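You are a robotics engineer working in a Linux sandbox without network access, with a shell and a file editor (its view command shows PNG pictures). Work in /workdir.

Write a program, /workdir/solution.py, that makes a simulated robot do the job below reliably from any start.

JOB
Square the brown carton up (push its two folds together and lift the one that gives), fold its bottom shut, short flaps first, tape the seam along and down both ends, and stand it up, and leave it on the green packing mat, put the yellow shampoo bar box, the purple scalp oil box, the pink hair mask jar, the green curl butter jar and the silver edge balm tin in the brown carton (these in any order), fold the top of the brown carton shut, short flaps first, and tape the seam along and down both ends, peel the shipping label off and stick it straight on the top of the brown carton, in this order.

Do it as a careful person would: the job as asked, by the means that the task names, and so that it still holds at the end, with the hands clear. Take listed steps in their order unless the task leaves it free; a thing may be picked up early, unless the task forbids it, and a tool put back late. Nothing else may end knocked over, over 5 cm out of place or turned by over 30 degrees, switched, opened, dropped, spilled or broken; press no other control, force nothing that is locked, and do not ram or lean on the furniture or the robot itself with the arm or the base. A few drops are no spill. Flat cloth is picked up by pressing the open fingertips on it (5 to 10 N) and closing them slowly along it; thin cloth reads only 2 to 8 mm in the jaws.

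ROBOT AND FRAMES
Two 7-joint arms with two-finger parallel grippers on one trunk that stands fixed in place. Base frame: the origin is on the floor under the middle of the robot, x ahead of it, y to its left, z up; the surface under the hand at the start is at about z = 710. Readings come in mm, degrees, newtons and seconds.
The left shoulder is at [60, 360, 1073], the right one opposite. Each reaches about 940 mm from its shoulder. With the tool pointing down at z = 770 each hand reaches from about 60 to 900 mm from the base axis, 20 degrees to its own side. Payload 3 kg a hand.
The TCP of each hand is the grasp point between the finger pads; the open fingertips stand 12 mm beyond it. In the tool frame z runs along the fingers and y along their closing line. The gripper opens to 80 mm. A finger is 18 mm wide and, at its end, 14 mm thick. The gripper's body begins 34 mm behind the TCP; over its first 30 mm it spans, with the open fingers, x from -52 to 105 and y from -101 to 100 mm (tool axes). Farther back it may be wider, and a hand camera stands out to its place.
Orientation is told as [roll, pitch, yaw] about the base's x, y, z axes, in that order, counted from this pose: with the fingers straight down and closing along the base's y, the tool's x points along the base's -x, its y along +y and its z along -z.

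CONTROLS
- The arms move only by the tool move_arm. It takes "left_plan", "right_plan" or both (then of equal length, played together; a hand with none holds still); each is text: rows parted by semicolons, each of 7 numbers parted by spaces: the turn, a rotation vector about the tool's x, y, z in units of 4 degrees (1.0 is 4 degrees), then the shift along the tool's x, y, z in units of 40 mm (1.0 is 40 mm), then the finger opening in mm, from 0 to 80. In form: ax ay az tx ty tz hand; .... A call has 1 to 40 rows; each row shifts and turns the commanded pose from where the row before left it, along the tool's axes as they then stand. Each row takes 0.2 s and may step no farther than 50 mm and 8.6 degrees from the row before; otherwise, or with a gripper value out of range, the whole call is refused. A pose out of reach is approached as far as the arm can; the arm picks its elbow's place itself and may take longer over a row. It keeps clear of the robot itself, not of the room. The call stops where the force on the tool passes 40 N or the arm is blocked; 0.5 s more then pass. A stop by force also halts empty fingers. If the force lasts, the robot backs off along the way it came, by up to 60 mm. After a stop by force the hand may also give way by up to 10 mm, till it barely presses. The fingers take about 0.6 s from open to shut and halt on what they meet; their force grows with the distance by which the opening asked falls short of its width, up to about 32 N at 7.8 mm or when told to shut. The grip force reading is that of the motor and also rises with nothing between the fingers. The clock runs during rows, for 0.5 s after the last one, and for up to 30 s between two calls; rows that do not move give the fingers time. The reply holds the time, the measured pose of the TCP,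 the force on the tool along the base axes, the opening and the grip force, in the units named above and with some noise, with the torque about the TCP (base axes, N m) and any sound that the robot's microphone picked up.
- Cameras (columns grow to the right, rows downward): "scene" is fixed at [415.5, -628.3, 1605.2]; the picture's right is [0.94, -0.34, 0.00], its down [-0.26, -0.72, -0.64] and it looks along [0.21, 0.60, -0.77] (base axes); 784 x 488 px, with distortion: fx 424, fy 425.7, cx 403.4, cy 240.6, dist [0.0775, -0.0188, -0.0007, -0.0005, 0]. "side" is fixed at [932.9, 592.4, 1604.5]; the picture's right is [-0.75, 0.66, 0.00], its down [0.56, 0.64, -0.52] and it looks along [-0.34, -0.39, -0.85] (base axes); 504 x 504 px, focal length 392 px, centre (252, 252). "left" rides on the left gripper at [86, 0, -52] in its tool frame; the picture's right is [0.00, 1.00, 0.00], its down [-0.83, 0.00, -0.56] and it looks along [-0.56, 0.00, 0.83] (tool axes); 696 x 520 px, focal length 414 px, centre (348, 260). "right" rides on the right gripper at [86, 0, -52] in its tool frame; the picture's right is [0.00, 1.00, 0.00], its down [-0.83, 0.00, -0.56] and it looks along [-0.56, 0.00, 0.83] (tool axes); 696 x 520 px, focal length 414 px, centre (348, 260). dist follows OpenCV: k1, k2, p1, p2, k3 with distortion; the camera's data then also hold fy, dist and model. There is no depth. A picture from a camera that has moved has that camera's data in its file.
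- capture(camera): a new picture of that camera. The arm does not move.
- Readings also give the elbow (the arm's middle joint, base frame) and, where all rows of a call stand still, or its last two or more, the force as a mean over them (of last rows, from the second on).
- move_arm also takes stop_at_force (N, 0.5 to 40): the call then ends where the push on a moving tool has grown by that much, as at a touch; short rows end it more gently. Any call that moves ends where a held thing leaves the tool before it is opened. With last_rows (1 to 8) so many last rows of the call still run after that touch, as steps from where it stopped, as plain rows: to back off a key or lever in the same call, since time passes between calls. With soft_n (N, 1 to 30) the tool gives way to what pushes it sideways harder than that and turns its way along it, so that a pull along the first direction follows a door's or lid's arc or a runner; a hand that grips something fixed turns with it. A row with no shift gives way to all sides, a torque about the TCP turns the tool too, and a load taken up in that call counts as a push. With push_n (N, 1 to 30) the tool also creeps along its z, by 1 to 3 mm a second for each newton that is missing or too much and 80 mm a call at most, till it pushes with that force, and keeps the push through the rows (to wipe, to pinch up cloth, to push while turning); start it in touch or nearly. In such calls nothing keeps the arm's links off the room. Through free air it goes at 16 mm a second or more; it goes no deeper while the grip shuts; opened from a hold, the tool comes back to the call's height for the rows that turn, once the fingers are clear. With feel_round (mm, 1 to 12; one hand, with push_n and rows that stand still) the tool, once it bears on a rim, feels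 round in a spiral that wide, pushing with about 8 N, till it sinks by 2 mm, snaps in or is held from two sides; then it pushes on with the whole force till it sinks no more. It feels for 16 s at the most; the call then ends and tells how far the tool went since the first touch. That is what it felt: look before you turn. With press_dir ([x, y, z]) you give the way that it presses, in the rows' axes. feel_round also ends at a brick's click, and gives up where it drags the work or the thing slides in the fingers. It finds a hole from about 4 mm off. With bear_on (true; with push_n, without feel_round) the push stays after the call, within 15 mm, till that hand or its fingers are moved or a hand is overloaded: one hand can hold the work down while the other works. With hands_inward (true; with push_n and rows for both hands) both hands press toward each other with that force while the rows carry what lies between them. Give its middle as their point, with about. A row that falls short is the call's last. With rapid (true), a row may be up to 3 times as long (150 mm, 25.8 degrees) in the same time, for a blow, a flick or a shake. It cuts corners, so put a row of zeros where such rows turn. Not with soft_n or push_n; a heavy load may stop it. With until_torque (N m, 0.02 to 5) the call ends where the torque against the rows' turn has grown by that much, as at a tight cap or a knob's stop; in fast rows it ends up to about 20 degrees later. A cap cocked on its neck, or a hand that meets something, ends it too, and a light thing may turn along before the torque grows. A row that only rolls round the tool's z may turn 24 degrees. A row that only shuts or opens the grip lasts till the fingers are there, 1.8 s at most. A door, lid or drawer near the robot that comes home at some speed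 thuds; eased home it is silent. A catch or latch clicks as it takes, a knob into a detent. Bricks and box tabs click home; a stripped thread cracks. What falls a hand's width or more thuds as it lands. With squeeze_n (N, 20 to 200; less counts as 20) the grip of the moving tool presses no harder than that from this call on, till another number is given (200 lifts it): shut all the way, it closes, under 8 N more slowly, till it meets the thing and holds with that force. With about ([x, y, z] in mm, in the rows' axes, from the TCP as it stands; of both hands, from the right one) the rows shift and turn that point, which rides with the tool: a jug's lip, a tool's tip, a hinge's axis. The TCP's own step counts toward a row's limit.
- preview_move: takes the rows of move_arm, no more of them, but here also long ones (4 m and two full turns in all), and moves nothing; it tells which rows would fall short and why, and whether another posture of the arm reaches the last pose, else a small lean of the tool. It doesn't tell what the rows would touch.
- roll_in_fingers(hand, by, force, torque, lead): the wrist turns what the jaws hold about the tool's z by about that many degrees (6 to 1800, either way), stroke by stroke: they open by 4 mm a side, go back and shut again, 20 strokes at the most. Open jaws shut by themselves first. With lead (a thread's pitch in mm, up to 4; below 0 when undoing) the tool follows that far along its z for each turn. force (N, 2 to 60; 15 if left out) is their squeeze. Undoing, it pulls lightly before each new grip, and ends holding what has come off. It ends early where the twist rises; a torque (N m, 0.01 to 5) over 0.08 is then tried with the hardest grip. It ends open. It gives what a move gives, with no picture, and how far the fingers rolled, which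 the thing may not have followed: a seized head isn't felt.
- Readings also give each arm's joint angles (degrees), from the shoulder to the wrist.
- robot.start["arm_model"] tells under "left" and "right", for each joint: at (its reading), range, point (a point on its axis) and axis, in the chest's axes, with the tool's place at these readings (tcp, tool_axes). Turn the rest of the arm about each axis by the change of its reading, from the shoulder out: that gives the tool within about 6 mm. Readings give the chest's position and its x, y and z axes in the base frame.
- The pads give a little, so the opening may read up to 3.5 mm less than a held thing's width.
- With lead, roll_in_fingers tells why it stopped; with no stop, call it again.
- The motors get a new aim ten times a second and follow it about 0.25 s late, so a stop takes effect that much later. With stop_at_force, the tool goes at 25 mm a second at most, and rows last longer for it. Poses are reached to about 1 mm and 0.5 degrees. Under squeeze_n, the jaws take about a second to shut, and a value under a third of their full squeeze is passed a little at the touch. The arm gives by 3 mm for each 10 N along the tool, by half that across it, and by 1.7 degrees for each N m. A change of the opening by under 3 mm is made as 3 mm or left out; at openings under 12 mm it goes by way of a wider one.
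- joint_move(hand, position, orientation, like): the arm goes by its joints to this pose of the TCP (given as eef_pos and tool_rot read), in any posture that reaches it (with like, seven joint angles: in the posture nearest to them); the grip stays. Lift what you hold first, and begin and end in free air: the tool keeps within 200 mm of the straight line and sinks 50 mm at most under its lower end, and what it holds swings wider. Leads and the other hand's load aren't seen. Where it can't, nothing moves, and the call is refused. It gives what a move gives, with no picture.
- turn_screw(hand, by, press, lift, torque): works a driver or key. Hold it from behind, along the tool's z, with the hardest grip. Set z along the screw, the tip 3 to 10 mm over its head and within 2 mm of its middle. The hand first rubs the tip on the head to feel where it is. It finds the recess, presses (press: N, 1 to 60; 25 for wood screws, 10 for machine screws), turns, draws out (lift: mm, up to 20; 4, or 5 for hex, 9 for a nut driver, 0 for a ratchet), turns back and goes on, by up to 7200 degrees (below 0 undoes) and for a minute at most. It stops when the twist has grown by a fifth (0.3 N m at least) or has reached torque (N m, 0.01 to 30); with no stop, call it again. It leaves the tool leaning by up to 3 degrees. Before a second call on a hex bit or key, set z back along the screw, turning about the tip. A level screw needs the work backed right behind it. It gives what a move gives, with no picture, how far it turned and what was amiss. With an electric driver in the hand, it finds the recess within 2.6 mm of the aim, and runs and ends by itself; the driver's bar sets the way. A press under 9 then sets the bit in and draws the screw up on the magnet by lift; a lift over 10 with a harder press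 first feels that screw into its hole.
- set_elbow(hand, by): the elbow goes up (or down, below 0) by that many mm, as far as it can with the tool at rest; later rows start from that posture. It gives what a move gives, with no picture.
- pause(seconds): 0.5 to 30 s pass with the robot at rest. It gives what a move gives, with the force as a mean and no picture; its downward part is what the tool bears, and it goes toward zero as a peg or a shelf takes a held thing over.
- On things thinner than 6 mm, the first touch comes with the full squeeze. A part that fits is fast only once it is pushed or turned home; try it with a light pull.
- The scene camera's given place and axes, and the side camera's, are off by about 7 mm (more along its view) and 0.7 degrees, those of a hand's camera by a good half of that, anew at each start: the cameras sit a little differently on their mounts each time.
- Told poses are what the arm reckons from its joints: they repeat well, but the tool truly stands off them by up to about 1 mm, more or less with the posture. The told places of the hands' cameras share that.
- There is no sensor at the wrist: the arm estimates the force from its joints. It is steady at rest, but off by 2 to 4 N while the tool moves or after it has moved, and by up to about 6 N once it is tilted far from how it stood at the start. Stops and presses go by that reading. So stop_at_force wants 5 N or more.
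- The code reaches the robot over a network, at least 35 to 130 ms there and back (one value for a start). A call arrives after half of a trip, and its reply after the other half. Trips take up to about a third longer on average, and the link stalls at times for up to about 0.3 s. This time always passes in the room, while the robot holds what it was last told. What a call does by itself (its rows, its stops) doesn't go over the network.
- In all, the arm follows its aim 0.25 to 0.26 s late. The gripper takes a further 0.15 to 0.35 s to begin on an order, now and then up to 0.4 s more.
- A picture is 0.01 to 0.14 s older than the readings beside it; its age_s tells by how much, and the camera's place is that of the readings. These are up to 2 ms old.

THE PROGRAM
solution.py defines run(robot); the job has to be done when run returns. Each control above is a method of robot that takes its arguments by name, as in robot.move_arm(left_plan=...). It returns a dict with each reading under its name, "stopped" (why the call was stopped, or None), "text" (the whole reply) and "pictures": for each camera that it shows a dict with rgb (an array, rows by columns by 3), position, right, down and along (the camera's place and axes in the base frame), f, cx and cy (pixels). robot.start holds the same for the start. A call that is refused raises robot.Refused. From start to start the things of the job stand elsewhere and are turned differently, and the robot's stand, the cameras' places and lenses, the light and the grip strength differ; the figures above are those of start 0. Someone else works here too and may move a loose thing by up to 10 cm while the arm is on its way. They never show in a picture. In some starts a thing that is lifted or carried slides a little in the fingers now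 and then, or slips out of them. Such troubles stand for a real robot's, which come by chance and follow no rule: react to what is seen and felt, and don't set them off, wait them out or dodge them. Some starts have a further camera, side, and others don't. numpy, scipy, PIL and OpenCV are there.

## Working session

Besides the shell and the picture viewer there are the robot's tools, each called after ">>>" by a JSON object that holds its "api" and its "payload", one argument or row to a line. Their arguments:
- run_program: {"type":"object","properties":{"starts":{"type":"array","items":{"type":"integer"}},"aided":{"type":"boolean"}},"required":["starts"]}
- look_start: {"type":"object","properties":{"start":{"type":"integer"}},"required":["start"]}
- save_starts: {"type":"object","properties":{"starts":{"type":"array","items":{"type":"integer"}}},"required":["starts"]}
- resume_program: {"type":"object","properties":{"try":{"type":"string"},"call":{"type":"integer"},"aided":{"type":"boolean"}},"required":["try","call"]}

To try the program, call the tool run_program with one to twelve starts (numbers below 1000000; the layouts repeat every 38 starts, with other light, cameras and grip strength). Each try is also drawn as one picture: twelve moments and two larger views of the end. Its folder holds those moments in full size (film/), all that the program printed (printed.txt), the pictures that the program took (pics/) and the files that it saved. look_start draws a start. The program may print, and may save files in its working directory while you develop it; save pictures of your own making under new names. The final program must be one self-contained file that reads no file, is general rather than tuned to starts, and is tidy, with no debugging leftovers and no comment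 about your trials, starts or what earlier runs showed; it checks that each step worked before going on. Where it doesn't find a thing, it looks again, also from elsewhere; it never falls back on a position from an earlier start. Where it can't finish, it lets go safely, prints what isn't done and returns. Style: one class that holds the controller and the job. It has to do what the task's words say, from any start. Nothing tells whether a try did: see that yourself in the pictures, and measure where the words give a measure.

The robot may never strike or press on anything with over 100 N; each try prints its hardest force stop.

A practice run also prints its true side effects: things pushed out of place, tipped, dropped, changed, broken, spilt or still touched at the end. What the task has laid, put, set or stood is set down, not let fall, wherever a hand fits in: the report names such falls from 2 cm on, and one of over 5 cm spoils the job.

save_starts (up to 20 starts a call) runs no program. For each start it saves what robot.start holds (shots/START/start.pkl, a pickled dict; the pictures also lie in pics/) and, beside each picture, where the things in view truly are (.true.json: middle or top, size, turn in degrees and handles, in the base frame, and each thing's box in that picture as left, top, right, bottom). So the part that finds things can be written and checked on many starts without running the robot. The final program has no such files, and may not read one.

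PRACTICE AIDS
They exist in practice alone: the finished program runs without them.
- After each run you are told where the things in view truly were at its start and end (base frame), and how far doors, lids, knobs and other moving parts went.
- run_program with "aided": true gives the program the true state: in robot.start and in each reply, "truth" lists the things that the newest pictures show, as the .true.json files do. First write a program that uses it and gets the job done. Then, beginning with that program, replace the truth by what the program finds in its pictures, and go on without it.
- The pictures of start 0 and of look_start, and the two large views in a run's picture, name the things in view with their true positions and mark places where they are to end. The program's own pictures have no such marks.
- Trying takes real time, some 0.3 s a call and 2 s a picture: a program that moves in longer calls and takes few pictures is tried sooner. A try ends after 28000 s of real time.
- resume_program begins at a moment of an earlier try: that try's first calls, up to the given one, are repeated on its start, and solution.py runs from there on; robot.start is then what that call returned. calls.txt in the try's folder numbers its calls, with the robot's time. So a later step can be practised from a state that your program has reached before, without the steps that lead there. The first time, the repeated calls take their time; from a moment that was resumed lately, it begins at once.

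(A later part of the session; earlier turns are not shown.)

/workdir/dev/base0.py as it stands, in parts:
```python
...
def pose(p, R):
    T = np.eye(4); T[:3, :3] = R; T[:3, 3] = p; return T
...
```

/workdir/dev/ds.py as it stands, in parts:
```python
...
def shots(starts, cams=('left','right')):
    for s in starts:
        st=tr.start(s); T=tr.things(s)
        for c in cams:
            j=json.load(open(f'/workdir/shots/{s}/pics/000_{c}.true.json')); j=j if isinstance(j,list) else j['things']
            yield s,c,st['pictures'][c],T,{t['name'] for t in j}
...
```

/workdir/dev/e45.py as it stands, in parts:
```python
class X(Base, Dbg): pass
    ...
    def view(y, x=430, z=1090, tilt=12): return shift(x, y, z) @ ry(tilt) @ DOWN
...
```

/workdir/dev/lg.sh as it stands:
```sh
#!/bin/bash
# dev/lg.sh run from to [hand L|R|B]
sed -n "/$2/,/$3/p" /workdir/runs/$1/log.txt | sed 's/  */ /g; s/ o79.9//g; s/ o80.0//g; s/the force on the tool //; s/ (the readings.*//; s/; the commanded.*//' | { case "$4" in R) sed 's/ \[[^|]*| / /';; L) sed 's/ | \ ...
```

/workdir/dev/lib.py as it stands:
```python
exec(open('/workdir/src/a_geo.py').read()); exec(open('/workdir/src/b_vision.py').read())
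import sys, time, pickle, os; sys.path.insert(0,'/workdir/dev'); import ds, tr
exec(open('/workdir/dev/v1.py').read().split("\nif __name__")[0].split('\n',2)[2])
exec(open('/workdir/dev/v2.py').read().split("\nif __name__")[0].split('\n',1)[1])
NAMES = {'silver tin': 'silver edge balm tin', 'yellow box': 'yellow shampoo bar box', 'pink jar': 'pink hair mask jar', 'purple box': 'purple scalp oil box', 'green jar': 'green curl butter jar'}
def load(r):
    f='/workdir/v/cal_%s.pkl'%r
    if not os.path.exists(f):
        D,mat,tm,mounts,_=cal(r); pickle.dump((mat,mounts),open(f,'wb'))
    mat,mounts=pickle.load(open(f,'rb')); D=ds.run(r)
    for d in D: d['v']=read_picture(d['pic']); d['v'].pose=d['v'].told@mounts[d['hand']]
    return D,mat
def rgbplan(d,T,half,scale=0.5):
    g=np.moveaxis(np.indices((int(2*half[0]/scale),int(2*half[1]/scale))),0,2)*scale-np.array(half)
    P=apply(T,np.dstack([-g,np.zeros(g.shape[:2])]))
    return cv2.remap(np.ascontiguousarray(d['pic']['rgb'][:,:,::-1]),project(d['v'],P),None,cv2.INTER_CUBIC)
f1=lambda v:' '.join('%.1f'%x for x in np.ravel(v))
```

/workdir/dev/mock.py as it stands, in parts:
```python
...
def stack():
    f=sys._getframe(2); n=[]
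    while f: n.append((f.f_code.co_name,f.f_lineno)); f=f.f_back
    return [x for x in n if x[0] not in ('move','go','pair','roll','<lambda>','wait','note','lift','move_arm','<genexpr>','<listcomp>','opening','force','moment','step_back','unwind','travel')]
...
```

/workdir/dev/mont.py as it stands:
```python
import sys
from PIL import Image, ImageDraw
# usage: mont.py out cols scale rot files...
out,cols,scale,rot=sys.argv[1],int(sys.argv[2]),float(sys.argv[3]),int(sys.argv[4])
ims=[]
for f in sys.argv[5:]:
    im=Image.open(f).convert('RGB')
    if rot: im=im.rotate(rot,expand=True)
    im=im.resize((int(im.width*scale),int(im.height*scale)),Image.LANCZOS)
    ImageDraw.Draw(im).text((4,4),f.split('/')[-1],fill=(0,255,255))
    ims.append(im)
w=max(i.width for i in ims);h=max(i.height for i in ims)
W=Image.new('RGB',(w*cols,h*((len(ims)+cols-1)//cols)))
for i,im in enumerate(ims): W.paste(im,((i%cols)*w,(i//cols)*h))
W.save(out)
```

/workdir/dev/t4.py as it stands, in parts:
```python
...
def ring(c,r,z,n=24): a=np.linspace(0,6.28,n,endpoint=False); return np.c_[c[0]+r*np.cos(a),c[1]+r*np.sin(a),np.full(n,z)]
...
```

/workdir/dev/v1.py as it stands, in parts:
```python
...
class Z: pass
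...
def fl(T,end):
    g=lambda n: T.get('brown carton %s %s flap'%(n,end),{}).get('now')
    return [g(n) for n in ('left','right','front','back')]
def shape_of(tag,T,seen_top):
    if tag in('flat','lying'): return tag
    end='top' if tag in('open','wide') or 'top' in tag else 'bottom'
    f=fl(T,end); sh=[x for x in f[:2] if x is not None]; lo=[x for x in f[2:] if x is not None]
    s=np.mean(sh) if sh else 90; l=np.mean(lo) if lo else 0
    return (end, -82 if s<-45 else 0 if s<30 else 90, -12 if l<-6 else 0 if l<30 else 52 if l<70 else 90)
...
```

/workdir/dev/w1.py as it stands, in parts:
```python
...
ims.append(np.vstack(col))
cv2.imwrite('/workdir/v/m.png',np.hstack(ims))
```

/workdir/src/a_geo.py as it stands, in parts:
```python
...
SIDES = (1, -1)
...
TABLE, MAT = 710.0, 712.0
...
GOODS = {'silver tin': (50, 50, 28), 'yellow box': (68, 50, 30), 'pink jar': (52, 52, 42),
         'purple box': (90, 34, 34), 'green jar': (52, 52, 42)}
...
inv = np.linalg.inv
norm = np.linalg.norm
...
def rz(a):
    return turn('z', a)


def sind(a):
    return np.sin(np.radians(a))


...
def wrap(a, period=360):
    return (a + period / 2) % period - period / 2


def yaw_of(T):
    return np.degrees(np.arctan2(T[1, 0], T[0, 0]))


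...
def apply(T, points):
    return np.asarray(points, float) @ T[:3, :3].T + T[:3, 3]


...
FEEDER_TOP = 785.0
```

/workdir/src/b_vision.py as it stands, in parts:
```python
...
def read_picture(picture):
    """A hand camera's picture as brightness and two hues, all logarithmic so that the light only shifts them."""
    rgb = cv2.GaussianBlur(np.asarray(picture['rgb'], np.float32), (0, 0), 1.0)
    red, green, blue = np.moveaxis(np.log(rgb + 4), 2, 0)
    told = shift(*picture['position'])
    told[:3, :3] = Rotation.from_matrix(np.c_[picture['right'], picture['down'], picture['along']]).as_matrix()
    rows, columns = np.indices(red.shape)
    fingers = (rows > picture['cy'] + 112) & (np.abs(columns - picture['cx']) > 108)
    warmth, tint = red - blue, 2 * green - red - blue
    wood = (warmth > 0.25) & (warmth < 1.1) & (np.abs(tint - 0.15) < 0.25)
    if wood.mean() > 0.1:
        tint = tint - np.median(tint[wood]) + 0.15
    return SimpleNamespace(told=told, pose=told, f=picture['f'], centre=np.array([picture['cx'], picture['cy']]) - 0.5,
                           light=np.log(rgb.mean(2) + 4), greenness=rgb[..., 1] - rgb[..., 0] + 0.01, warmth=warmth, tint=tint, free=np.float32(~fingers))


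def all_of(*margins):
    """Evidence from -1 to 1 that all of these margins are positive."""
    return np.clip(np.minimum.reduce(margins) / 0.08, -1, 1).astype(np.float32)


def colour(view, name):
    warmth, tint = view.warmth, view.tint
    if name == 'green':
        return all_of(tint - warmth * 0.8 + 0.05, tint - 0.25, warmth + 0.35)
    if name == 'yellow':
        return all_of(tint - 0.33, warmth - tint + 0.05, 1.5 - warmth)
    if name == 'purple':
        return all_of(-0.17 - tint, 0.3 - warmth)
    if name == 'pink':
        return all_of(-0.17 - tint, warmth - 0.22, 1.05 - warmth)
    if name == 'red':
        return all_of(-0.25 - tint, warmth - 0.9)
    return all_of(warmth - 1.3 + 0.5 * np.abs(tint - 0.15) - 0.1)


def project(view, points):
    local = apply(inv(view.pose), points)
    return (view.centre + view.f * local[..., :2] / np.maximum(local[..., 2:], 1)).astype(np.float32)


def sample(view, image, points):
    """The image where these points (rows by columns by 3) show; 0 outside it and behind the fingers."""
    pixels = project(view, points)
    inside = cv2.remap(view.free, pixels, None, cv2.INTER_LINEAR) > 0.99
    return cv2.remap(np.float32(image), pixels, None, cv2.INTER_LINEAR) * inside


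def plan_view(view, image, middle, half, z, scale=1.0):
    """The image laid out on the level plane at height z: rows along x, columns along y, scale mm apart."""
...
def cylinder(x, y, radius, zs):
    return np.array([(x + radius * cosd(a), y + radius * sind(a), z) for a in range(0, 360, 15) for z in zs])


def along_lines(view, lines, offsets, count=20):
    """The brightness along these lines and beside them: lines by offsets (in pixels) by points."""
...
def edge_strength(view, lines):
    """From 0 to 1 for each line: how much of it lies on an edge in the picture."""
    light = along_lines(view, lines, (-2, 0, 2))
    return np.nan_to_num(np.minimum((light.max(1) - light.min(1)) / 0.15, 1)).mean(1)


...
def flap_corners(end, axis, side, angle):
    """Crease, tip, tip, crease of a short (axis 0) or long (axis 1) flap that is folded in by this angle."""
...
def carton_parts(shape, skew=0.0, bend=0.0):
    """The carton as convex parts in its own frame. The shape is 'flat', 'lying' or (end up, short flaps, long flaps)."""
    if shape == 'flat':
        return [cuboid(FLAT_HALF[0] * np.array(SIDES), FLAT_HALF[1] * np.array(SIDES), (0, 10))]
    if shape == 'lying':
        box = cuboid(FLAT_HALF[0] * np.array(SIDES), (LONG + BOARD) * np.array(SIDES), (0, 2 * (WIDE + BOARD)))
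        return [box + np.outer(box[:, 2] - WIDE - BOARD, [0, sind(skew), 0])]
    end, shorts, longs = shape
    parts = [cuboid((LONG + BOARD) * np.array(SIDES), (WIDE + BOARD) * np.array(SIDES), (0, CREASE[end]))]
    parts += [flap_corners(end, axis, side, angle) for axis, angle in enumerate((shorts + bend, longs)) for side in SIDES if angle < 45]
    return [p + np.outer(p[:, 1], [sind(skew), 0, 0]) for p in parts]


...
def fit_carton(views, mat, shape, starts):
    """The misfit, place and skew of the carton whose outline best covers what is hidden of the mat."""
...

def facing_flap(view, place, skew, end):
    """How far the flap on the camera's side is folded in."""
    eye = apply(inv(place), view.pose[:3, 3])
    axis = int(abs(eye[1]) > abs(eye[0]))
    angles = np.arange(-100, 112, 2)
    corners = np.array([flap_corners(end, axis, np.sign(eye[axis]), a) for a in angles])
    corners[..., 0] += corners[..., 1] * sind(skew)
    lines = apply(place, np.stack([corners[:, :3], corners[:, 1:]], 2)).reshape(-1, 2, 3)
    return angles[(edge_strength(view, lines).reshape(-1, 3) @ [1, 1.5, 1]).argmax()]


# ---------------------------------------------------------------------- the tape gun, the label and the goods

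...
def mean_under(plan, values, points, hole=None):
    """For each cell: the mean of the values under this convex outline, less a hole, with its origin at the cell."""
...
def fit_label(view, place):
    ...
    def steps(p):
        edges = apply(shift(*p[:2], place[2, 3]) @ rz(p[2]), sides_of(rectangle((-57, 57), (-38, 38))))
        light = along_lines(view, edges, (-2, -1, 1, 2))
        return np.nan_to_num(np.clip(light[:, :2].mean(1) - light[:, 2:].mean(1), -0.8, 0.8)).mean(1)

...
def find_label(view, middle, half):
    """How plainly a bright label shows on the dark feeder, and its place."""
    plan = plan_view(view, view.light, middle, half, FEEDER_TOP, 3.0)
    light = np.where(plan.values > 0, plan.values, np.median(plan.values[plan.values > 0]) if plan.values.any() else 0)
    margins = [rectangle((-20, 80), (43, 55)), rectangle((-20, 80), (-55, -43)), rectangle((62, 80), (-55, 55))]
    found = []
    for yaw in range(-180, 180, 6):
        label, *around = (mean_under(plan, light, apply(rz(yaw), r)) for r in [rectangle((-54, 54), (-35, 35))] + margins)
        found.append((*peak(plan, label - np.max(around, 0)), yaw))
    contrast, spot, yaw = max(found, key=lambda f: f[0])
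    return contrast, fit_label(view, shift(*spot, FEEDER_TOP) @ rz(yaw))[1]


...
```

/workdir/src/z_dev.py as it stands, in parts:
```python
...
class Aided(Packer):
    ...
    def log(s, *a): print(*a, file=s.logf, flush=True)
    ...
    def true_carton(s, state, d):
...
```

```bash
cd /workdir && python - <<'E'
p='/workdir/src/b_vision.py'; s=open(p).read()
s=s.replace('''    plan = plan_view(view, view.light, middle, half, FEEDER_TOP, 3.0)
    light = np.where(plan.values > 0, plan.values, np.median(plan.values[plan.values > 0]) if plan.values.any() else 0)
''','''    plan = plan_view(view, view.light - np.median(view.light), middle, half, FEEDER_TOP, 3.0)
''').replace("mean_under(plan, light, apply(rz(yaw), r))","mean_under(plan, plan.values, apply(rz(yaw), r))")
open(p,'w').write(s)
E
cat > dev/w3.py <<'E'
exec(open('/workdir/dev/lib.py').read())
for r in '062_start0 062_start1 067_start4 067_start6 064_start8 067_start11 064_start19 064_start20 064_start28 067_start33'.split():
    D,mat=load(r); o=[]
    for d in D:
        if d['tag'] in('label','gun') or d['tag']=='survey' and d['hand']=='right' and d['v'].pose[1,3]<-200:
            t=d['T'].get('shipping label')
            if t:
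                sh,G=find_label(d['v'],mat+[0,-450],300); o.append('L%s %.2f %s'%(d['tag'][0],sh,f1([*(G[:2,3]-t['centre'][:2]),wrap(yaw_of(G)-t['yaw']-90)])))
    print(r,' | '.join(o))
E
python dev/w3.py; cat > dev/w4.py <<'E'
exec(open('/workdir/dev/lib.py').read())
import collections; R=collections.defaultdict(list)
for s,c,pic,T,seen in ds.shots(range(int(sys.argv[1]),78,2),('left',)):
    v=read_picture(pic)
    for n in GOODS:
        t=T.get(NAMES[n]); 
        if not t: continue
        top=np.array([*t['centre'][:2],TABLE+GOODS[n][2]]); ring=top+cylinder(0,0,30,(0,))
        vis=sample(v,v.free,ring[None]).mean()
        sc,G,size=(find_box if 'box' in n else find_lid)(v,n,(600,350),np.array([330,350]))
        e=norm(G[:2,3]-top[:2]); R[n].append((s,vis,sc,e,size==GOODS[n]))
pickle.dump(R,open('/workdir/v/w4_%s.pkl'%sys.argv[1],'wb'))
E
(python dev/w4.py 0 & python dev/w4.py 1; wait); cat > dev/w5.py <<'E'
import pickle,numpy as np
A=[pickle.load(open('/workdir/v/w4_%d.pkl'%k,'rb')) for k in (0,1)]
for n in A[0]:
    R=np.array(A[0][n]+A[1][n]); ok=R[:,3]<20; vis=R[:,1]>0.99
    print(n,'vis',vis.sum(),'hit',(ok&vis).sum(),'low true',[(int(r[0]),round(r[2],2)) for r in sorted(R[ok&vis].tolist(),key=lambda r:r[2])[:5]],'high false',[(int(r[0]),round(r[2],2)) for r in sorted(R[~ok].tolist(),key=lambda r:-r[2])[:4]],'missed',R[vis&~ok,0],'size',R[vis&ok&(R[:,4]==0),0])
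E
python dev/w5.py
```

```text
062_start0 Ls 1.17 14.9 7.2 -4.0 | Lg 0.51 -156.4 218.0 7.8 | Lg 0.50 -158.1 209.5 23.0 | Ll 1.19 13.6 6.6 -0.8
062_start1 Ls 1.10 14.8 10.0 0.2 | Lg 0.91 12.4 3.8 -2.4 | Lg 0.91 6.1 10.3 -2.8 | Ll 1.13 -5.7 5.6 1.0
067_start4 Ls 1.11 13.0 10.1 0.0 | Lg 1.09 -6.1 2.9 1.0
067_start6 Ls 1.17 12.1 16.7 -5.2 | Lg 1.15 4.3 4.3 -0.4 | Lg 1.15 5.3 4.3 0.2 | Ll 1.21 8.1 -9.6 1.0
064_start8 Ls 1.16 12.5 6.0 -1.5 | Lg 1.09 10.2 10.3 4.8
067_start11 Ls 1.14 -9.9 18.8 3.2 | Lg 1.03 6.8 4.5 2.0
064_start19 Ls 1.16 13.7 8.4 -1.0 | Lg 0.71 -10.6 -9.5 32.6
064_start20 Ls 1.15 -6.2 21.1 0.2 | Lg 0.76 8.4 2.5 0.0 | Lg 0.79 6.1 3.1 1.9 | Ll 1.10 -5.7 8.9 0.0
064_start28 Ls 1.11 14.4 13.4 2.0 | Lg 0.73 25.8 -10.9 70.1
067_start33 Ls 1.14 17.3 5.4 -1.5 | Lg 0.68 25.9 -20.6 75.0
silver tin vis 49 hit 49 low true [(47, 0.42), (9, 0.44), (69, 0.55), (35, 0.61), (31, 0.69)] high false [(46, 0.91), (50, 0.43), (61, 0.42), (0, 0.41)] missed [] size []
yellow box vis 65 hit 63 low true [(48, -0.54), (0, -0.32), (26, -0.29), (36, -0.18), (58, -0.12)] high false [(23, 0.18), (2, 0.0), (6, 0.0), (38, 0.0)] missed [20. 67.] size [52.]
pink jar vis 50 hit 50 low true [(4, 0.25), (46, 0.35), (39, 0.59), (20, 0.82), (77, 0.87)] high false [(70, 0.06), (27, 0.02), (75, 0.0), (2, 0.0)] missed [] size []
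purple box vis 65 hit 65 low true [(24, 0.58), (45, 0.7), (57, 0.71), (44, 0.76), (49, 0.77)] high false [(2, 0.0), (14, 0.0), (30, 0.0), (38, 0.0)] missed [] size []
green jar vis 53 hit 53 low true [(52, 0.52), (5, 0.63), (71, 0.68), (36, 0.74), (31, 0.76)] high false [(24, 0.25), (22, 0.16), (42, 0.14), (43, 0.12)] missed [] size []
```

```bash
cd /workdir && sed -i 's/light\[:, :2\].mean(1) - light\[:, 2:\].mean(1), -0.8/light[:, 2:].mean(1) - light[:, :2].mean(1), -0.8/' src/b_vision.py && python dev/w3.py | cut -c1-150; cat > dev/w6.py <<'E'
exec(open('/workdir/dev/lib.py').read())
cases=[('yellow box',s) for s in (48,0,26,36,58,20,67,52)]+[('silver tin',s) for s in (47,9,69,46)]+[('pink jar',s) for s in (4,46,39)]+[('green jar',52),('green jar',5),('purple box',24)]
ims=[]
for n,k in cases:
    s,c,pic,T,seen=next(ds.shots([k],('left',))); v=read_picture(pic); t=T[NAMES[n]]
    u=project(v,np.array(t['centre'])); u=tuple(map(float,u))
    im=cv2.getRectSubPix(np.ascontiguousarray(pic['rgb'][:,:,::-1]),(110,110),u); ev=cv2.getRectSubPix(colour(v,n.split()[0]),(110,110),u)
    w=cv2.getRectSubPix(v.warmth,(16,16),u); ti=cv2.getRectSubPix(np.float32(v.tint),(16,16),u)
    o=np.hstack([im,cv2.cvtColor(np.uint8(ev*127+127),cv2.COLOR_GRAY2BGR)]); cv2.putText(o,'%d %.2f %.2f'%(k,np.median(w),np.median(ti)),(2,12),0,0.4,(255,255,0)); ims.append(o)
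cv2.imwrite('/workdir/v/m.png',np.vstack([np.hstack(ims[i:i+6]) for i in (0,6,12)]))
E
python dev/w6.py
```

```text
062_start0 Ls 1.17 0.4 -0.9 0.4 | Lg 0.51 -162.2 212.1 5.1 | Lg 0.50 -158.6 215.3 15.0 | Ll 1.19 0.8 -0.8 0.2
062_start1 Ls 1.10 0.7 -0.5 0.0 | Lg 0.91 0.3 -1.9 -0.5 | Lg 0.91 0.6 -1.8 -0.4 | Ll 1.13 0.1 -0.5 0.0
067_start4 Ls 1.11 -0.0 -1.1 0.0 | Lg 1.09 0.1 -1.4 -0.1
067_start6 Ls 1.17 0.7 0.2 0.0 | Lg 1.15 1.1 -0.6 0.1 | Lg 1.15 1.0 -0.6 0.0 | Ll 1.21 1.2 0.3 0.0
064_start8 Ls 1.16 -0.8 -1.3 0.5 | Lg 1.09 0.1 -3.6 0.4
067_start11 Ls 1.14 -0.3 0.3 0.2 | Lg 1.03 0.1 -0.6 0.1
064_start19 Ls 1.16 1.0 -0.6 0.0 | Lg 0.71 -9.4 -0.8 -0.2
064_start20 Ls 1.15 0.6 -0.9 0.2 | Lg 0.76 0.3 -1.4 -0.1 | Lg 0.79 0.1 -1.3 0.0 | Ll 1.10 0.7 -0.3 -0.1
064_start28 Ls 1.11 1.3 -0.7 -0.1 | Lg 0.73 14.2 -14.9 76.1
067_start33 Ls 1.14 1.0 -1.1 -0.2 | Lg 0.68 19.3 -5.7 89.6
```

View /workdir/v/m.png

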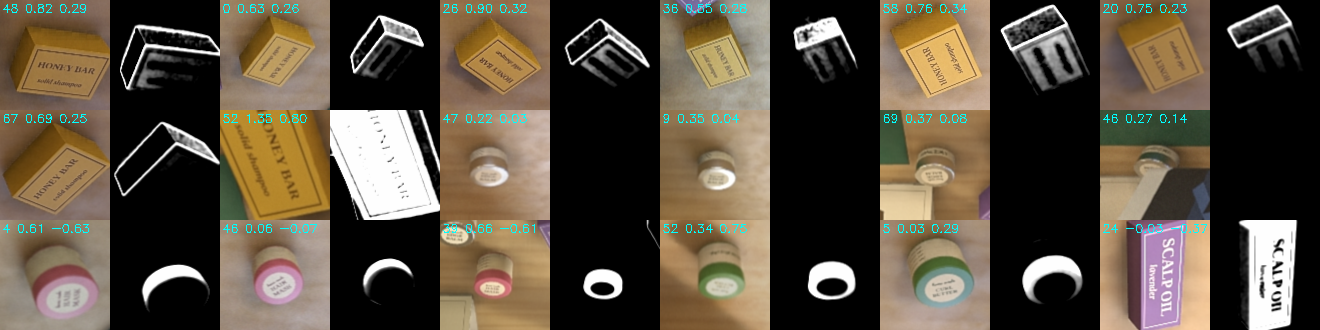

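```bash
cd /workdir && python - <<'E'
p='/workdir/src/b_vision.py'; s=open(p).read()
a=s.index("    wood = (warmth > 0.25)"); b=s.index("def all_of")
s=s[:a]+'''    wood = (warmth > 0.1) & (warmth < 1.1) & (np.abs(tint - 0.1) < 0.3) & ~fingers
    if wood.mean() > 0.1:
        # Colour cast and sheen are taken out by giving the table the same tint all over the picture.
        usual = np.median(tint[wood])
        local = cv2.medianBlur(np.uint8(np.where(wood, tint, usual)[::4, ::4] * 200 + 100), 41)
        tint = tint - (cv2.resize(np.float32(local), tint.shape[::-1]) - 100) / 200 + 0.15
    return SimpleNamespace(told=told, pose=told, f=picture['f'], centre=np.array([picture['cx'], picture['cy']]) - 0.5,
                           free=np.float32(~fingers), light=np.log(rgb.mean(2) + 4), warmth=warmth, tint=tint,
                           greenness=rgb[..., 1] - rgb[..., 0] + 0.01)


'''+s[b:]
s=s.replace("all_of(tint - 0.33, warmth - tint + 0.05, 1.5 - warmth)","all_of(tint - 0.3, warmth - tint + 0.05)")
s=s.replace("all_of(-0.17 - tint, 0.3 - warmth)","all_of(-0.1 - tint, 0.3 - warmth)").replace("all_of(-0.17 - tint, warmth - 0.22, 1.05 - warmth)","all_of(-0.1 - tint, warmth + 0.4 * tint + 0.1, 1.05 - warmth)")
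open(p,'w').write(s)
E
(python dev/w4.py 0 & python dev/w4.py 1; wait); python dev/w5.py; python dev/w6.py
```

```text
silver tin vis 49 hit 49 low true [(47, 0.42), (9, 0.44), (69, 0.55), (35, 0.61), (31, 0.69)] high false [(50, 0.41), (46, 0.41), (61, 0.39), (10, 0.39)] missed [] size []
yellow box vis 65 hit 65 low true [(36, 0.31), (67, 0.39), (64, 0.7), (0, 0.78), (18, 0.79)] high false [(2, 0.0), (38, 0.0), (44, 0.0), (41, 0.0)] missed [] size []
pink jar vis 50 hit 50 low true [(39, 0.59), (20, 0.82), (77, 0.87), (61, 0.89), (47, 0.89)] high false [(70, 0.25), (27, 0.22), (73, 0.17), (32, 0.17)] missed [] size []
purple box vis 65 hit 65 low true [(24, 0.58), (45, 0.7), (57, 0.71), (44, 0.76), (69, 0.78)] high false [(2, 0.0), (30, 0.0), (38, 0.0), (52, 0.0)] missed [] size []
green jar vis 53 hit 53 low true [(52, 0.52), (71, 0.81), (74, 0.82), (61, 0.86), (3, 0.91)] high false [(24, 0.24), (42, 0.16), (22, 0.16), (43, 0.13)] missed [] size []
```

View /workdir/v/m.png

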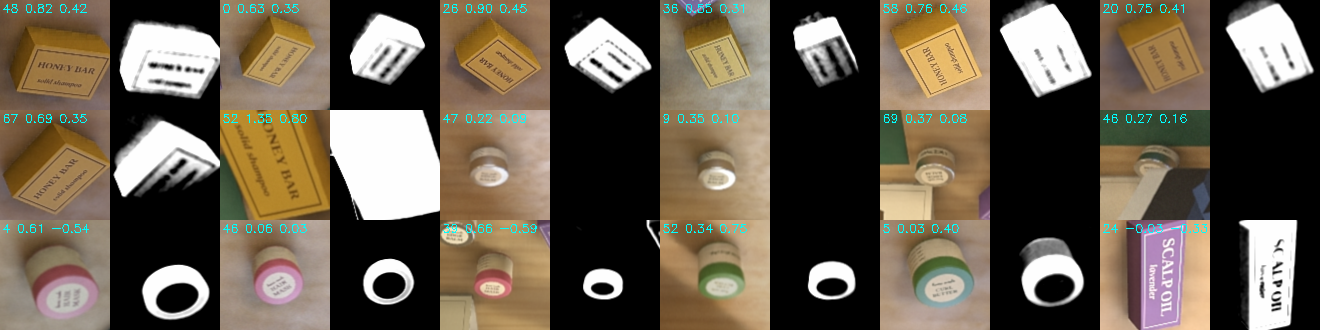

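```bash
cd /workdir && python - <<'E'
p='/workdir/src/b_vision.py'; s=open(p).read()
a=s.index("def facing_flap"); b=s.index("# ---------------------------------------------------------------------- the tape gun")
s=s[:a]+'''def flap_marks(view, place, skew, end, angles):
    """How plainly the edges of the flap on the camera's side show at one of these angles."""
    eye = apply(inv(place), view.pose[:3, 3])
    axis = int(abs(eye[1]) > abs(eye[0]))
    corners = np.array([flap_corners(end, axis, np.sign(eye[axis]), a) for a in angles])
    corners[..., 0] += corners[..., 1] * sind(skew)
    lines = apply(place, np.stack([corners[:, :3], corners[:, 1:]], 2)).reshape(-1, 2, 3)
    return (edge_strength(view, lines).reshape(-1, 3) @ [0.3, 0.4, 0.3]).max()


'''+s[b:]
s=s.replace("for side in SIDES if angle < 45]","for side in SIDES if angle < 80]")
open(p,'w').write(s)
E
cat > dev/w7.py <<'E'
exec(open('/workdir/dev/lib.py').read())
import collections; R=collections.defaultdict(list)
rg={'out':range(-100,-55,2),'up':range(-24,21,2),'roof':range(40,66,2),'down':range(74,104,2)}
for r in '062_start0 062_start1 067_start4 067_start6 064_start8 067_start11 064_start19 064_start20 064_start28 067_start33'.split():
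    D,mat=load(r); z=Z()
    for a,b in zip(D,D[1:]):
        if not(a['hand']=='left' and b['hand']=='right' and a['tag']==b['tag'] and a['tag'] not in('survey','flat','lying')): continue
        T={**a['T'],**b['T']}; z.carton=a['guess']; tag=a['tag']
        try: G=z.true_carton(tag,T)
        except Exception: continue
        sh=shape_of(tag,T,0); vs=[a['v'],b['v']]; mis,C,sk=fit_carton(vs,mat,sh,[a['guess']]); ac=abs(wrap(yaw_of(C),180))>45
        for v in vs: R[(sh[0],'short' if ac else 'long',sh[1:])].append([flap_marks(v,C,sk,sh[0],g) for g in rg.values()]+[*(C-G)[:2,3],mis])
for k,v in R.items():
    v=np.array(v); print(k,len(v),' '.join('%s %.2f-%.2f'%(n,v[:,i].min(),v[:,i].max()) for i,n in enumerate(rg)),'err',f1([v[:,4].min(),v[:,4].max(),v[:,5].min(),v[:,5].max()]),'%.3f'%v[:,6].max())
E
time python dev/w7.py; python dev/mont.py v/m.png 4 0.5 180 runs/067_start6/{019,020,021,024,025,026,027,030,031,056,057,058,059,061,062,064}_*.png
```

```text
('bottom', 'short', (0, 0)) 20 out 0.29-0.72 up 0.67-0.86 roof 0.42-0.58 down 0.12-0.31 err -2.5 2.0 -2.0 2.0 0.014
('bottom', 'short', (90, 0)) 20 out 0.32-0.60 up 0.63-0.87 roof 0.46-0.81 down 0.77-0.99 err -2.5 0.0 -2.5 1.5 0.010
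('bottom', 'long', (90, 0)) 20 out 0.28-0.54 up 0.31-0.74 roof 0.28-0.58 down 0.11-0.29 err -2.5 1.5 -1.5 2.5 0.010
('bottom', 'long', (90, 52)) 20 out 0.28-0.57 up 0.31-0.50 roof 0.47-0.81 down 0.09-0.40 err -3.0 0.5 -2.5 1.5 0.013
('bottom', 'long', (90, 90)) 16 out 0.30-0.48 up 0.30-0.48 roof 0.35-0.67 down 0.39-0.75 err -3.5 0.0 -2.5 0.0 0.012
('top', 'short', (0, 0)) 16 out 0.42-0.70 up 0.84-1.00 roof 0.34-0.67 down 0.48-0.74 err -2.5 1.5 -2.5 1.0 0.012
('top', 'short', (0, -12)) 22 out 0.46-0.62 up 0.57-0.99 roof 0.37-0.73 down 0.21-0.73 err -2.0 1.5 -2.0 1.0 0.015
('top', 'short', (-82, -12)) 66 out 0.55-1.00 up 0.59-0.79 roof 0.41-0.69 down 0.50-0.79 err -1.5 2.0 -1.5 3.5 0.029
('top', 'short', (90, -12)) 8 out 0.44-0.57 up 0.63-0.72 roof 0.73-0.96 down 0.38-1.00 err -2.0 0.0 0.0 1.0 0.020
('top', 'long', (90, -12)) 8 out 0.50-0.84 up 0.67-0.99 roof 0.32-0.58 down 0.49-0.74 err -1.5 -1.0 -0.5 0.5 0.008
('top', 'long', (90, 52)) 8 out 0.53-0.77 up 0.56-0.79 roof 0.77-0.97 down 0.30-0.41 err -1.0 -1.0 -1.0 1.5 0.011
('top', 'long', (90, 90)) 12 out 0.45-0.72 up 0.40-0.69 roof 0.30-0.54 down 0.53-0.85 err -1.5 0.5 1.5 3.5 0.009
real	0m33.284s
user	0m32.529s
sys	0m1.214s
```

View /workdir/v/m.png

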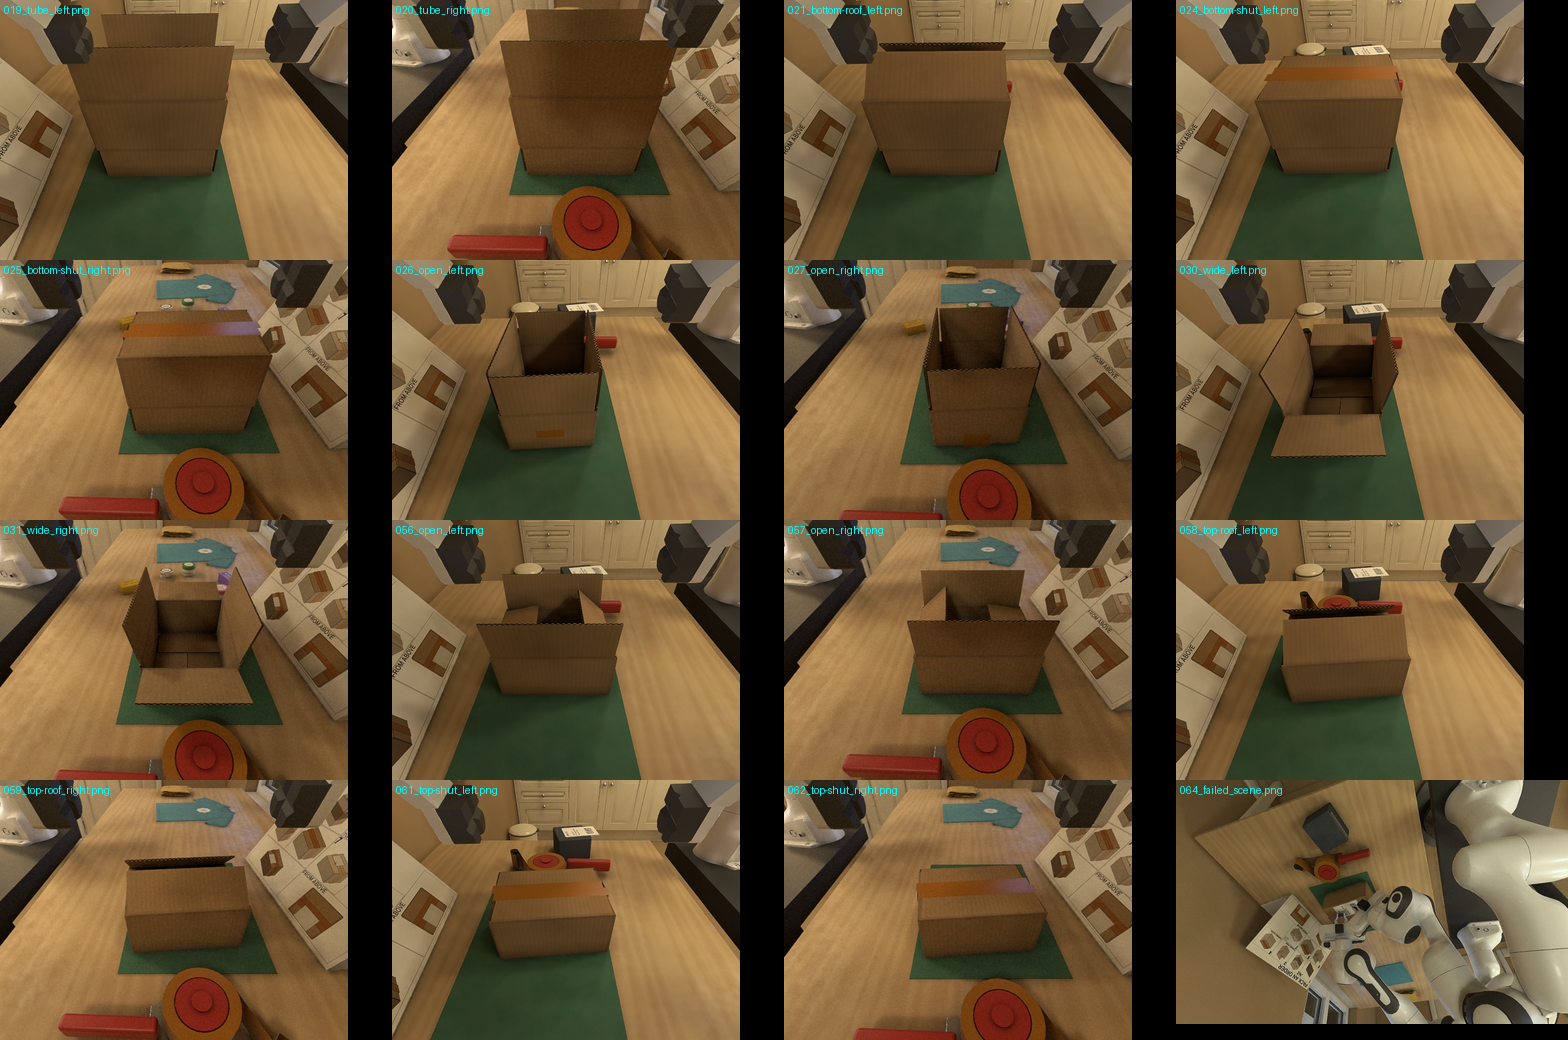

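```bash
cd /workdir && python - <<'E'
p='/workdir/src/b_vision.py'; s=open(p).read()
a=s.index("def flap_marks"); b=s.index("# ---------------------------------------------------------------------- the tape gun")
s=s[:a]+'''def flutes(views, place, skew, end, axis, side, angles):
    """For each angle of this flap: how strongly the ripple of cut board shows where its tip would be."""
    tips = np.array([flap_corners(end, axis, side, a)[1:3] for a in angles])
    tips[..., 0] += tips[..., 1] * sind(skew)
    count = int(0.84 * norm(tips[0, 0] - tips[0, 1]))
    strength = 0
    for view in views:
        light = np.nan_to_num(np.diff(along_lines(view, apply(place, tips), np.arange(-4, 5), count)))
        ripple = np.abs(np.fft.rfft(np.clip(light, -0.1, 0.1), 512)) / count
        strength = strength + ripple.max(1)
    return strength


'''+s[b:]
open(p,'w').write(s)
E
cat > dev/w7.py <<'E'
exec(open('/workdir/dev/lib.py').read())
out=[]; A=np.arange(-100,112,2)
for r in '062_start0 062_start1 067_start4 067_start6 064_start8 067_start11 064_start19 064_start20 064_start28 067_start33'.split():
    D,mat=load(r); z=Z()
    for a,b in zip(D,D[1:]):
        if not(a['hand']=='left' and b['hand']=='right' and a['tag']==b['tag'] and a['tag'] not in('survey','flat','lying')): continue
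        T={**a['T'],**b['T']}; z.carton=a['guess']; tag=a['tag']
        try: G=z.true_carton(tag,T)
        except Exception: continue
        sh=shape_of(tag,T,0); vs=[a['v'],b['v']]; mis,C,sk=fit_carton(vs,mat,sh,[a['guess']]); ac=abs(wrap(yaw_of(C),180))>45
        out.append((r,sh,ac,fl(T,sh[0]),[flutes(vs,C,sk,sh[0],1-int(ac),s,A) for s in SIDES]))
pickle.dump(out,open('/workdir/v/w7.pkl','wb'))
E
python dev/w7.py; cat > dev/w8.py <<'E'
import pickle,numpy as np,collections
out=pickle.load(open('/workdir/v/w7.pkl','rb')); A=np.arange(-100,112,2)
for ac in (0,1):
    S=np.mean([np.max(o[4],(0,1)) for o in out if o[2]==ac],0); k=S[20:].argmax()+20; print(k,512/k,S[k-6:k+7].round(3))
R=collections.defaultdict(list); rg={'out':(-100,-55),'up':(-24,20),'roof':(38,66),'down':(72,110)}
for r,sh,ac,f,S in out:
    for s in S:
        s=s[:,55:85].max(1); R[(sh[0],'short' if ac else 'long',sh[1:])].append([s[(A>=a)&(A<=b)].max()*1000 for a,b in rg.values()]+[A[s.argmax()]])
for k,v in R.items():
    v=np.array(v); print(k,len(v),' '.join('%s %.0f-%.0f'%(n,v[:,i].min(),v[:,i].max()) for i,n in enumerate(rg)),sorted(collections.Counter((v[:,4]/10).round().astype(int).tolist()).items()))
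E
python dev/w8.py
```

```text
49 10.448979591836734 [0.017 0.018 0.019 0.021 0.028 0.033 0.034 0.032 0.026 0.021 0.02  0.019
 0.019]
67 7.641791044776119 [0.028 0.028 0.033 0.042 0.05  0.055 0.057 0.056 0.048 0.037 0.03  0.028
 0.027]
('bottom', 'short', (0, 0)) 20 out 9-16 up 26-49 roof 26-51 down 10-20 [(1, 1), (4, 5), (5, 14)]
('bottom', 'short', (90, 0)) 20 out 8-19 up 13-22 roof 25-63 down 51-70 [(7, 3), (9, 17)]
('bottom', 'long', (90, 0)) 20 out 8-21 up 15-33 roof 14-29 down 3-7 [(-9, 1), (0, 17), (1, 2)]
('bottom', 'long', (90, 52)) 20 out 11-21 up 13-49 roof 36-58 down 7-11 [(5, 17), (6, 3)]
('bottom', 'long', (90, 90)) 16 out 7-13 up 11-16 roof 11-19 down 7-12 [(-1, 1), (0, 4), (1, 1), (5, 2), (6, 7), (7, 1)]
('top', 'short', (0, 0)) 16 out 8-13 up 40-69 roof 14-36 down 23-45 [(0, 9), (1, 5), (7, 2)]
('top', 'short', (0, -12)) 22 out 9-23 up 45-71 roof 12-56 down 15-48 [(0, 10), (1, 12)]
('top', 'short', (-82, -12)) 66 out 58-65 up 11-27 roof 12-21 down 14-32 [(-9, 3), (-8, 63)]
('top', 'short', (90, -12)) 8 out 12-25 up 8-23 roof 21-64 down 15-69 [(5, 4), (7, 1), (8, 3)]
('top', 'long', (90, -12)) 8 out 8-12 up 34-51 roof 11-13 down 18-29 [(-1, 2), (0, 6)]
('top', 'long', (90, 52)) 8 out 5-22 up 7-29 roof 53-63 down 9-11 [(5, 4), (6, 4)]
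('top', 'long', (90, 90)) 12 out 4-14 up 6-18 roof 9-16 down 8-17 [(-2, 2), (-1, 1), (5, 2), (6, 2), (7, 2), (8, 2), (9, 1)]
```

```bash
cd /workdir && grep -h "^IN" runs/062_start1/log.txt runs/067_start6/log.txt runs/064_start20/log.txt | cut -c1-260 | awk 'NR%5==0||NR%5==3'; grep -h "load:" runs/067_start6/log.txt | grep -i "as much\|stopped" | sed 's/  */ /g' | cut -c1-60;  dev/lg.sh 069_start11 "take_gun" "xxxx" R 140 | sed 's/C\[.*G\[/G[/' | tail -42
```

```text
IN [('silver tin', '[-63,-6,21]', 0), ('yellow box', '[69,-8,22]', 0), ('pink jar', '[-2,-10,25]', 0)]
IN [('silver tin', '[-63,-6,21]', 0), ('yellow box', '[69,-8,22]', 0), ('pink jar', '[-2,-10,25]', 0), ('purple box', '[-9,-7,63]', 0), ('green jar', '[61,-5,58]', 0)]
IN [('silver tin', '[-63,-4,21]', 0), ('yellow box', '[66,-7,22]', 0), ('pink jar', '[-5,-7,25]', 0)]
IN [('silver tin', '[-63,-4,21]', 0), ('yellow box', '[66,-7,22]', 0), ('pink jar', '[-5,-7,24]', 0), ('purple box', '[-10,-8,62]', 0), ('green jar', '[59,-7,58]', 0)]
IN [('silver tin', '[-68,-7,21]', 0), ('yellow box', '[67,-7,22]', 0), ('pink jar', '[-4,-6,25]', 0)]
IN [('silver tin', '[-68,-7,21]', 0), ('yellow box', '[67,-8,22]', 0), ('pink jar', '[-4,-6,25]', 0), ('purple box', '[-11,-6,63]', 0), ('green jar', '[59,-7,58]', 0)]
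 367 load:763 [599,-108,769] F[1,3,2] M0.05 o48.3 | [570,-28
 396 load:763 [606,7,768] F[0,1,-1] M-0.03 o49.7 | [565,-285
 460 load:763 [602,-53,793] F[-1,2,1] M-0.04 o33.5 | [566,-2
 488 load:763 [604,5,792] F[0,2,-1] M-0.1 o50.6 | [566,-285,
 143 take_gun:530 [738,-177,741] F[-2,2,4] M-0.37 o25.0 C[655,-4,838] y-9 t90 bbf=51 ftf=2 lbf=90 rw=87 
 144 take_gun:531 [737,-178,778] F[-1,0,-6] M0.02 o22.0 G[777,-164,774] t16 
 147 run:966 [738,-178,929] F[-2,1,-4] M-0.05 o22.0 G[778,-164,930] t0 
 149 bear_down:280 [737,-178,928] F[-1,-1,-6] M0.03 o22.0 G[778,-163,930] t0 
 150 bear_down:286 [737,-178,929] F[-1,-1,-6] M0.04 o22.0 G[778,-163,930] t0 
 152 bear_down:286 [737,-178,928] F[-1,-1,-5] M0.04 o22.0 G[778,-163,930] t0 
 157 run:968 [838,44,1029] F[2,2,-6] M0.14 o22.0 G[855,41,989] t90 
 158 run:970 [829,46,1024] F[2,0,-5] M0.04 o22.0 G[846,42,984] t90 
 159 run:972 [812,48,1025] F[5,0,-6] M-0.48 o22.6 G[831,44,986] t90 heard: rip
 160 run:972 [828,47,1040] F[3,2,-4] M0.12 o22.0 G[844,43,1000] t90 
 161 run:972 [812,48,1040] F[6,2,-6] M-0.61 o22.6 G[831,44,1000] t90 heard: rip
 162 run:972 [827,47,1058] F[2,1,-4] M0.14 o22.0 G[844,43,1016] t90 
 162 run:972 [812,49,1057] F[6,1,-7] M-0.6 o22.6 G[831,44,1017] t90 heard: rip
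 163 run:972 [827,47,1078] F[2,2,-4] M0.11 o22.0 G[844,43,1036] t90 
 165 run:973 [800,51,1087] F[2,0,-6] M0.07 o22.0 G[816,47,1045] t90 
 167 run:976 [797,51,1086] F[2,1,5] M0.16 o22.0 G[814,47,1044] t90 heard: rip
 170 run:980 [705,66,1086] F[3,1,6] M0.34 o22.0 G[721,62,1044] t90 heard: rip, rip
 175 run:981 [705,67,1086] F[3,-1,7] M0.41 o22.0 G[721,63,1044] t90 
 181 run:982 [507,98,1070] F[1,3,3] M-0.37 o22.1 G[545,90,1046] t90 heard: rip
 183 run:983 [507,97,1069] F[1,1,3] M-0.3 o22.1 G[545,89,1046] t89 
 185 bear_down:280 [506,98,1069] F[0,2,2] M-0.32 o22.1 G[544,89,1046] t89 
 186 bear_down:286 [506,98,1069] F[0,2,2] M-0.35 o22.1 G[544,89,1046] t89 
 188 run:986 [467,104,1055] F[1,3,0] M-0.27 o22.1 G[508,95,1038] t89 heard: ri
 190 run:986 [441,108,1041] F[-2,2,-4] M0.6 o22.0 G[483,99,1026] t89 
 193 run:986 [405,114,1007] F[1,1,-6] M0.16 o22.0 G[449,105,1003] t89 
 195 run:986 [373,118,947] F[1,3,-7] M0.07 o22.0 G[417,109,956] t90 
 196 run:986 [380,118,947] F[-1,2,-6] M0.27 o22.0 G[423,108,956] t90 
 197 run:986 [385,117,946] F[-6,3,-6] M0.58 o22.9 G[428,107,953] t91 heard: ri
 198 run:987 [385,116,938] F[-5,4,-6] M0.51 o22.9 G[429,107,945] t91 
 199 run:987 [385,117,929] F[-3,4,-6] M0.43 o22.9 G[429,107,936] t90 
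 200 run:987 [385,116,919] F[-3,4,-5] M0.42 o22.9 G[429,107,926] t90 heard: ri
 201 run:987 [385,117,910] F[-2,4,-6] M0.31 o22.9 G[428,107,917] t90 
 203 run:991 [419,111,967] F[1,2,-6] M0.24 o23.2 G[462,101,958] t90 
 204 run:991 [442,108,989] F[0,1,-5] M0.17 o23.2 G[483,98,973] t89 
 205 run:991 [452,106,997] F[0,1,-6] M0.21 o23.2 G[492,96,978] t89 
 206 run:991 [463,104,1004] F[0,2,-6] M0.08 o23.2 G[502,95,982] t89 
 207 run:991 [472,103,1009] F[1,3,-7] M0.24 o23.0 G[509,94,985] t89 
 208 run:991 [480,102,1013] F[1,3,-6] M0.53 o23.0 G[515,93,987] t89 heard: sna
 210 run:992 [449,106,1031] F[0,1,-5] M0.22 o23.0 G[485,97,1005] t89 
 213 run:993 [543,-94,1101] F[2,1,-6] M0.17 o22.1 G[572,-101,1067] t89 
 214 run:996 [542,-188,1101] F[1,4,-6] M0.13 o22.0 G[572,-195,1067] t89 right 
 q [-30,34,40,88,4,67,-96] [-69,75,98,114,163,-32,-81]
```

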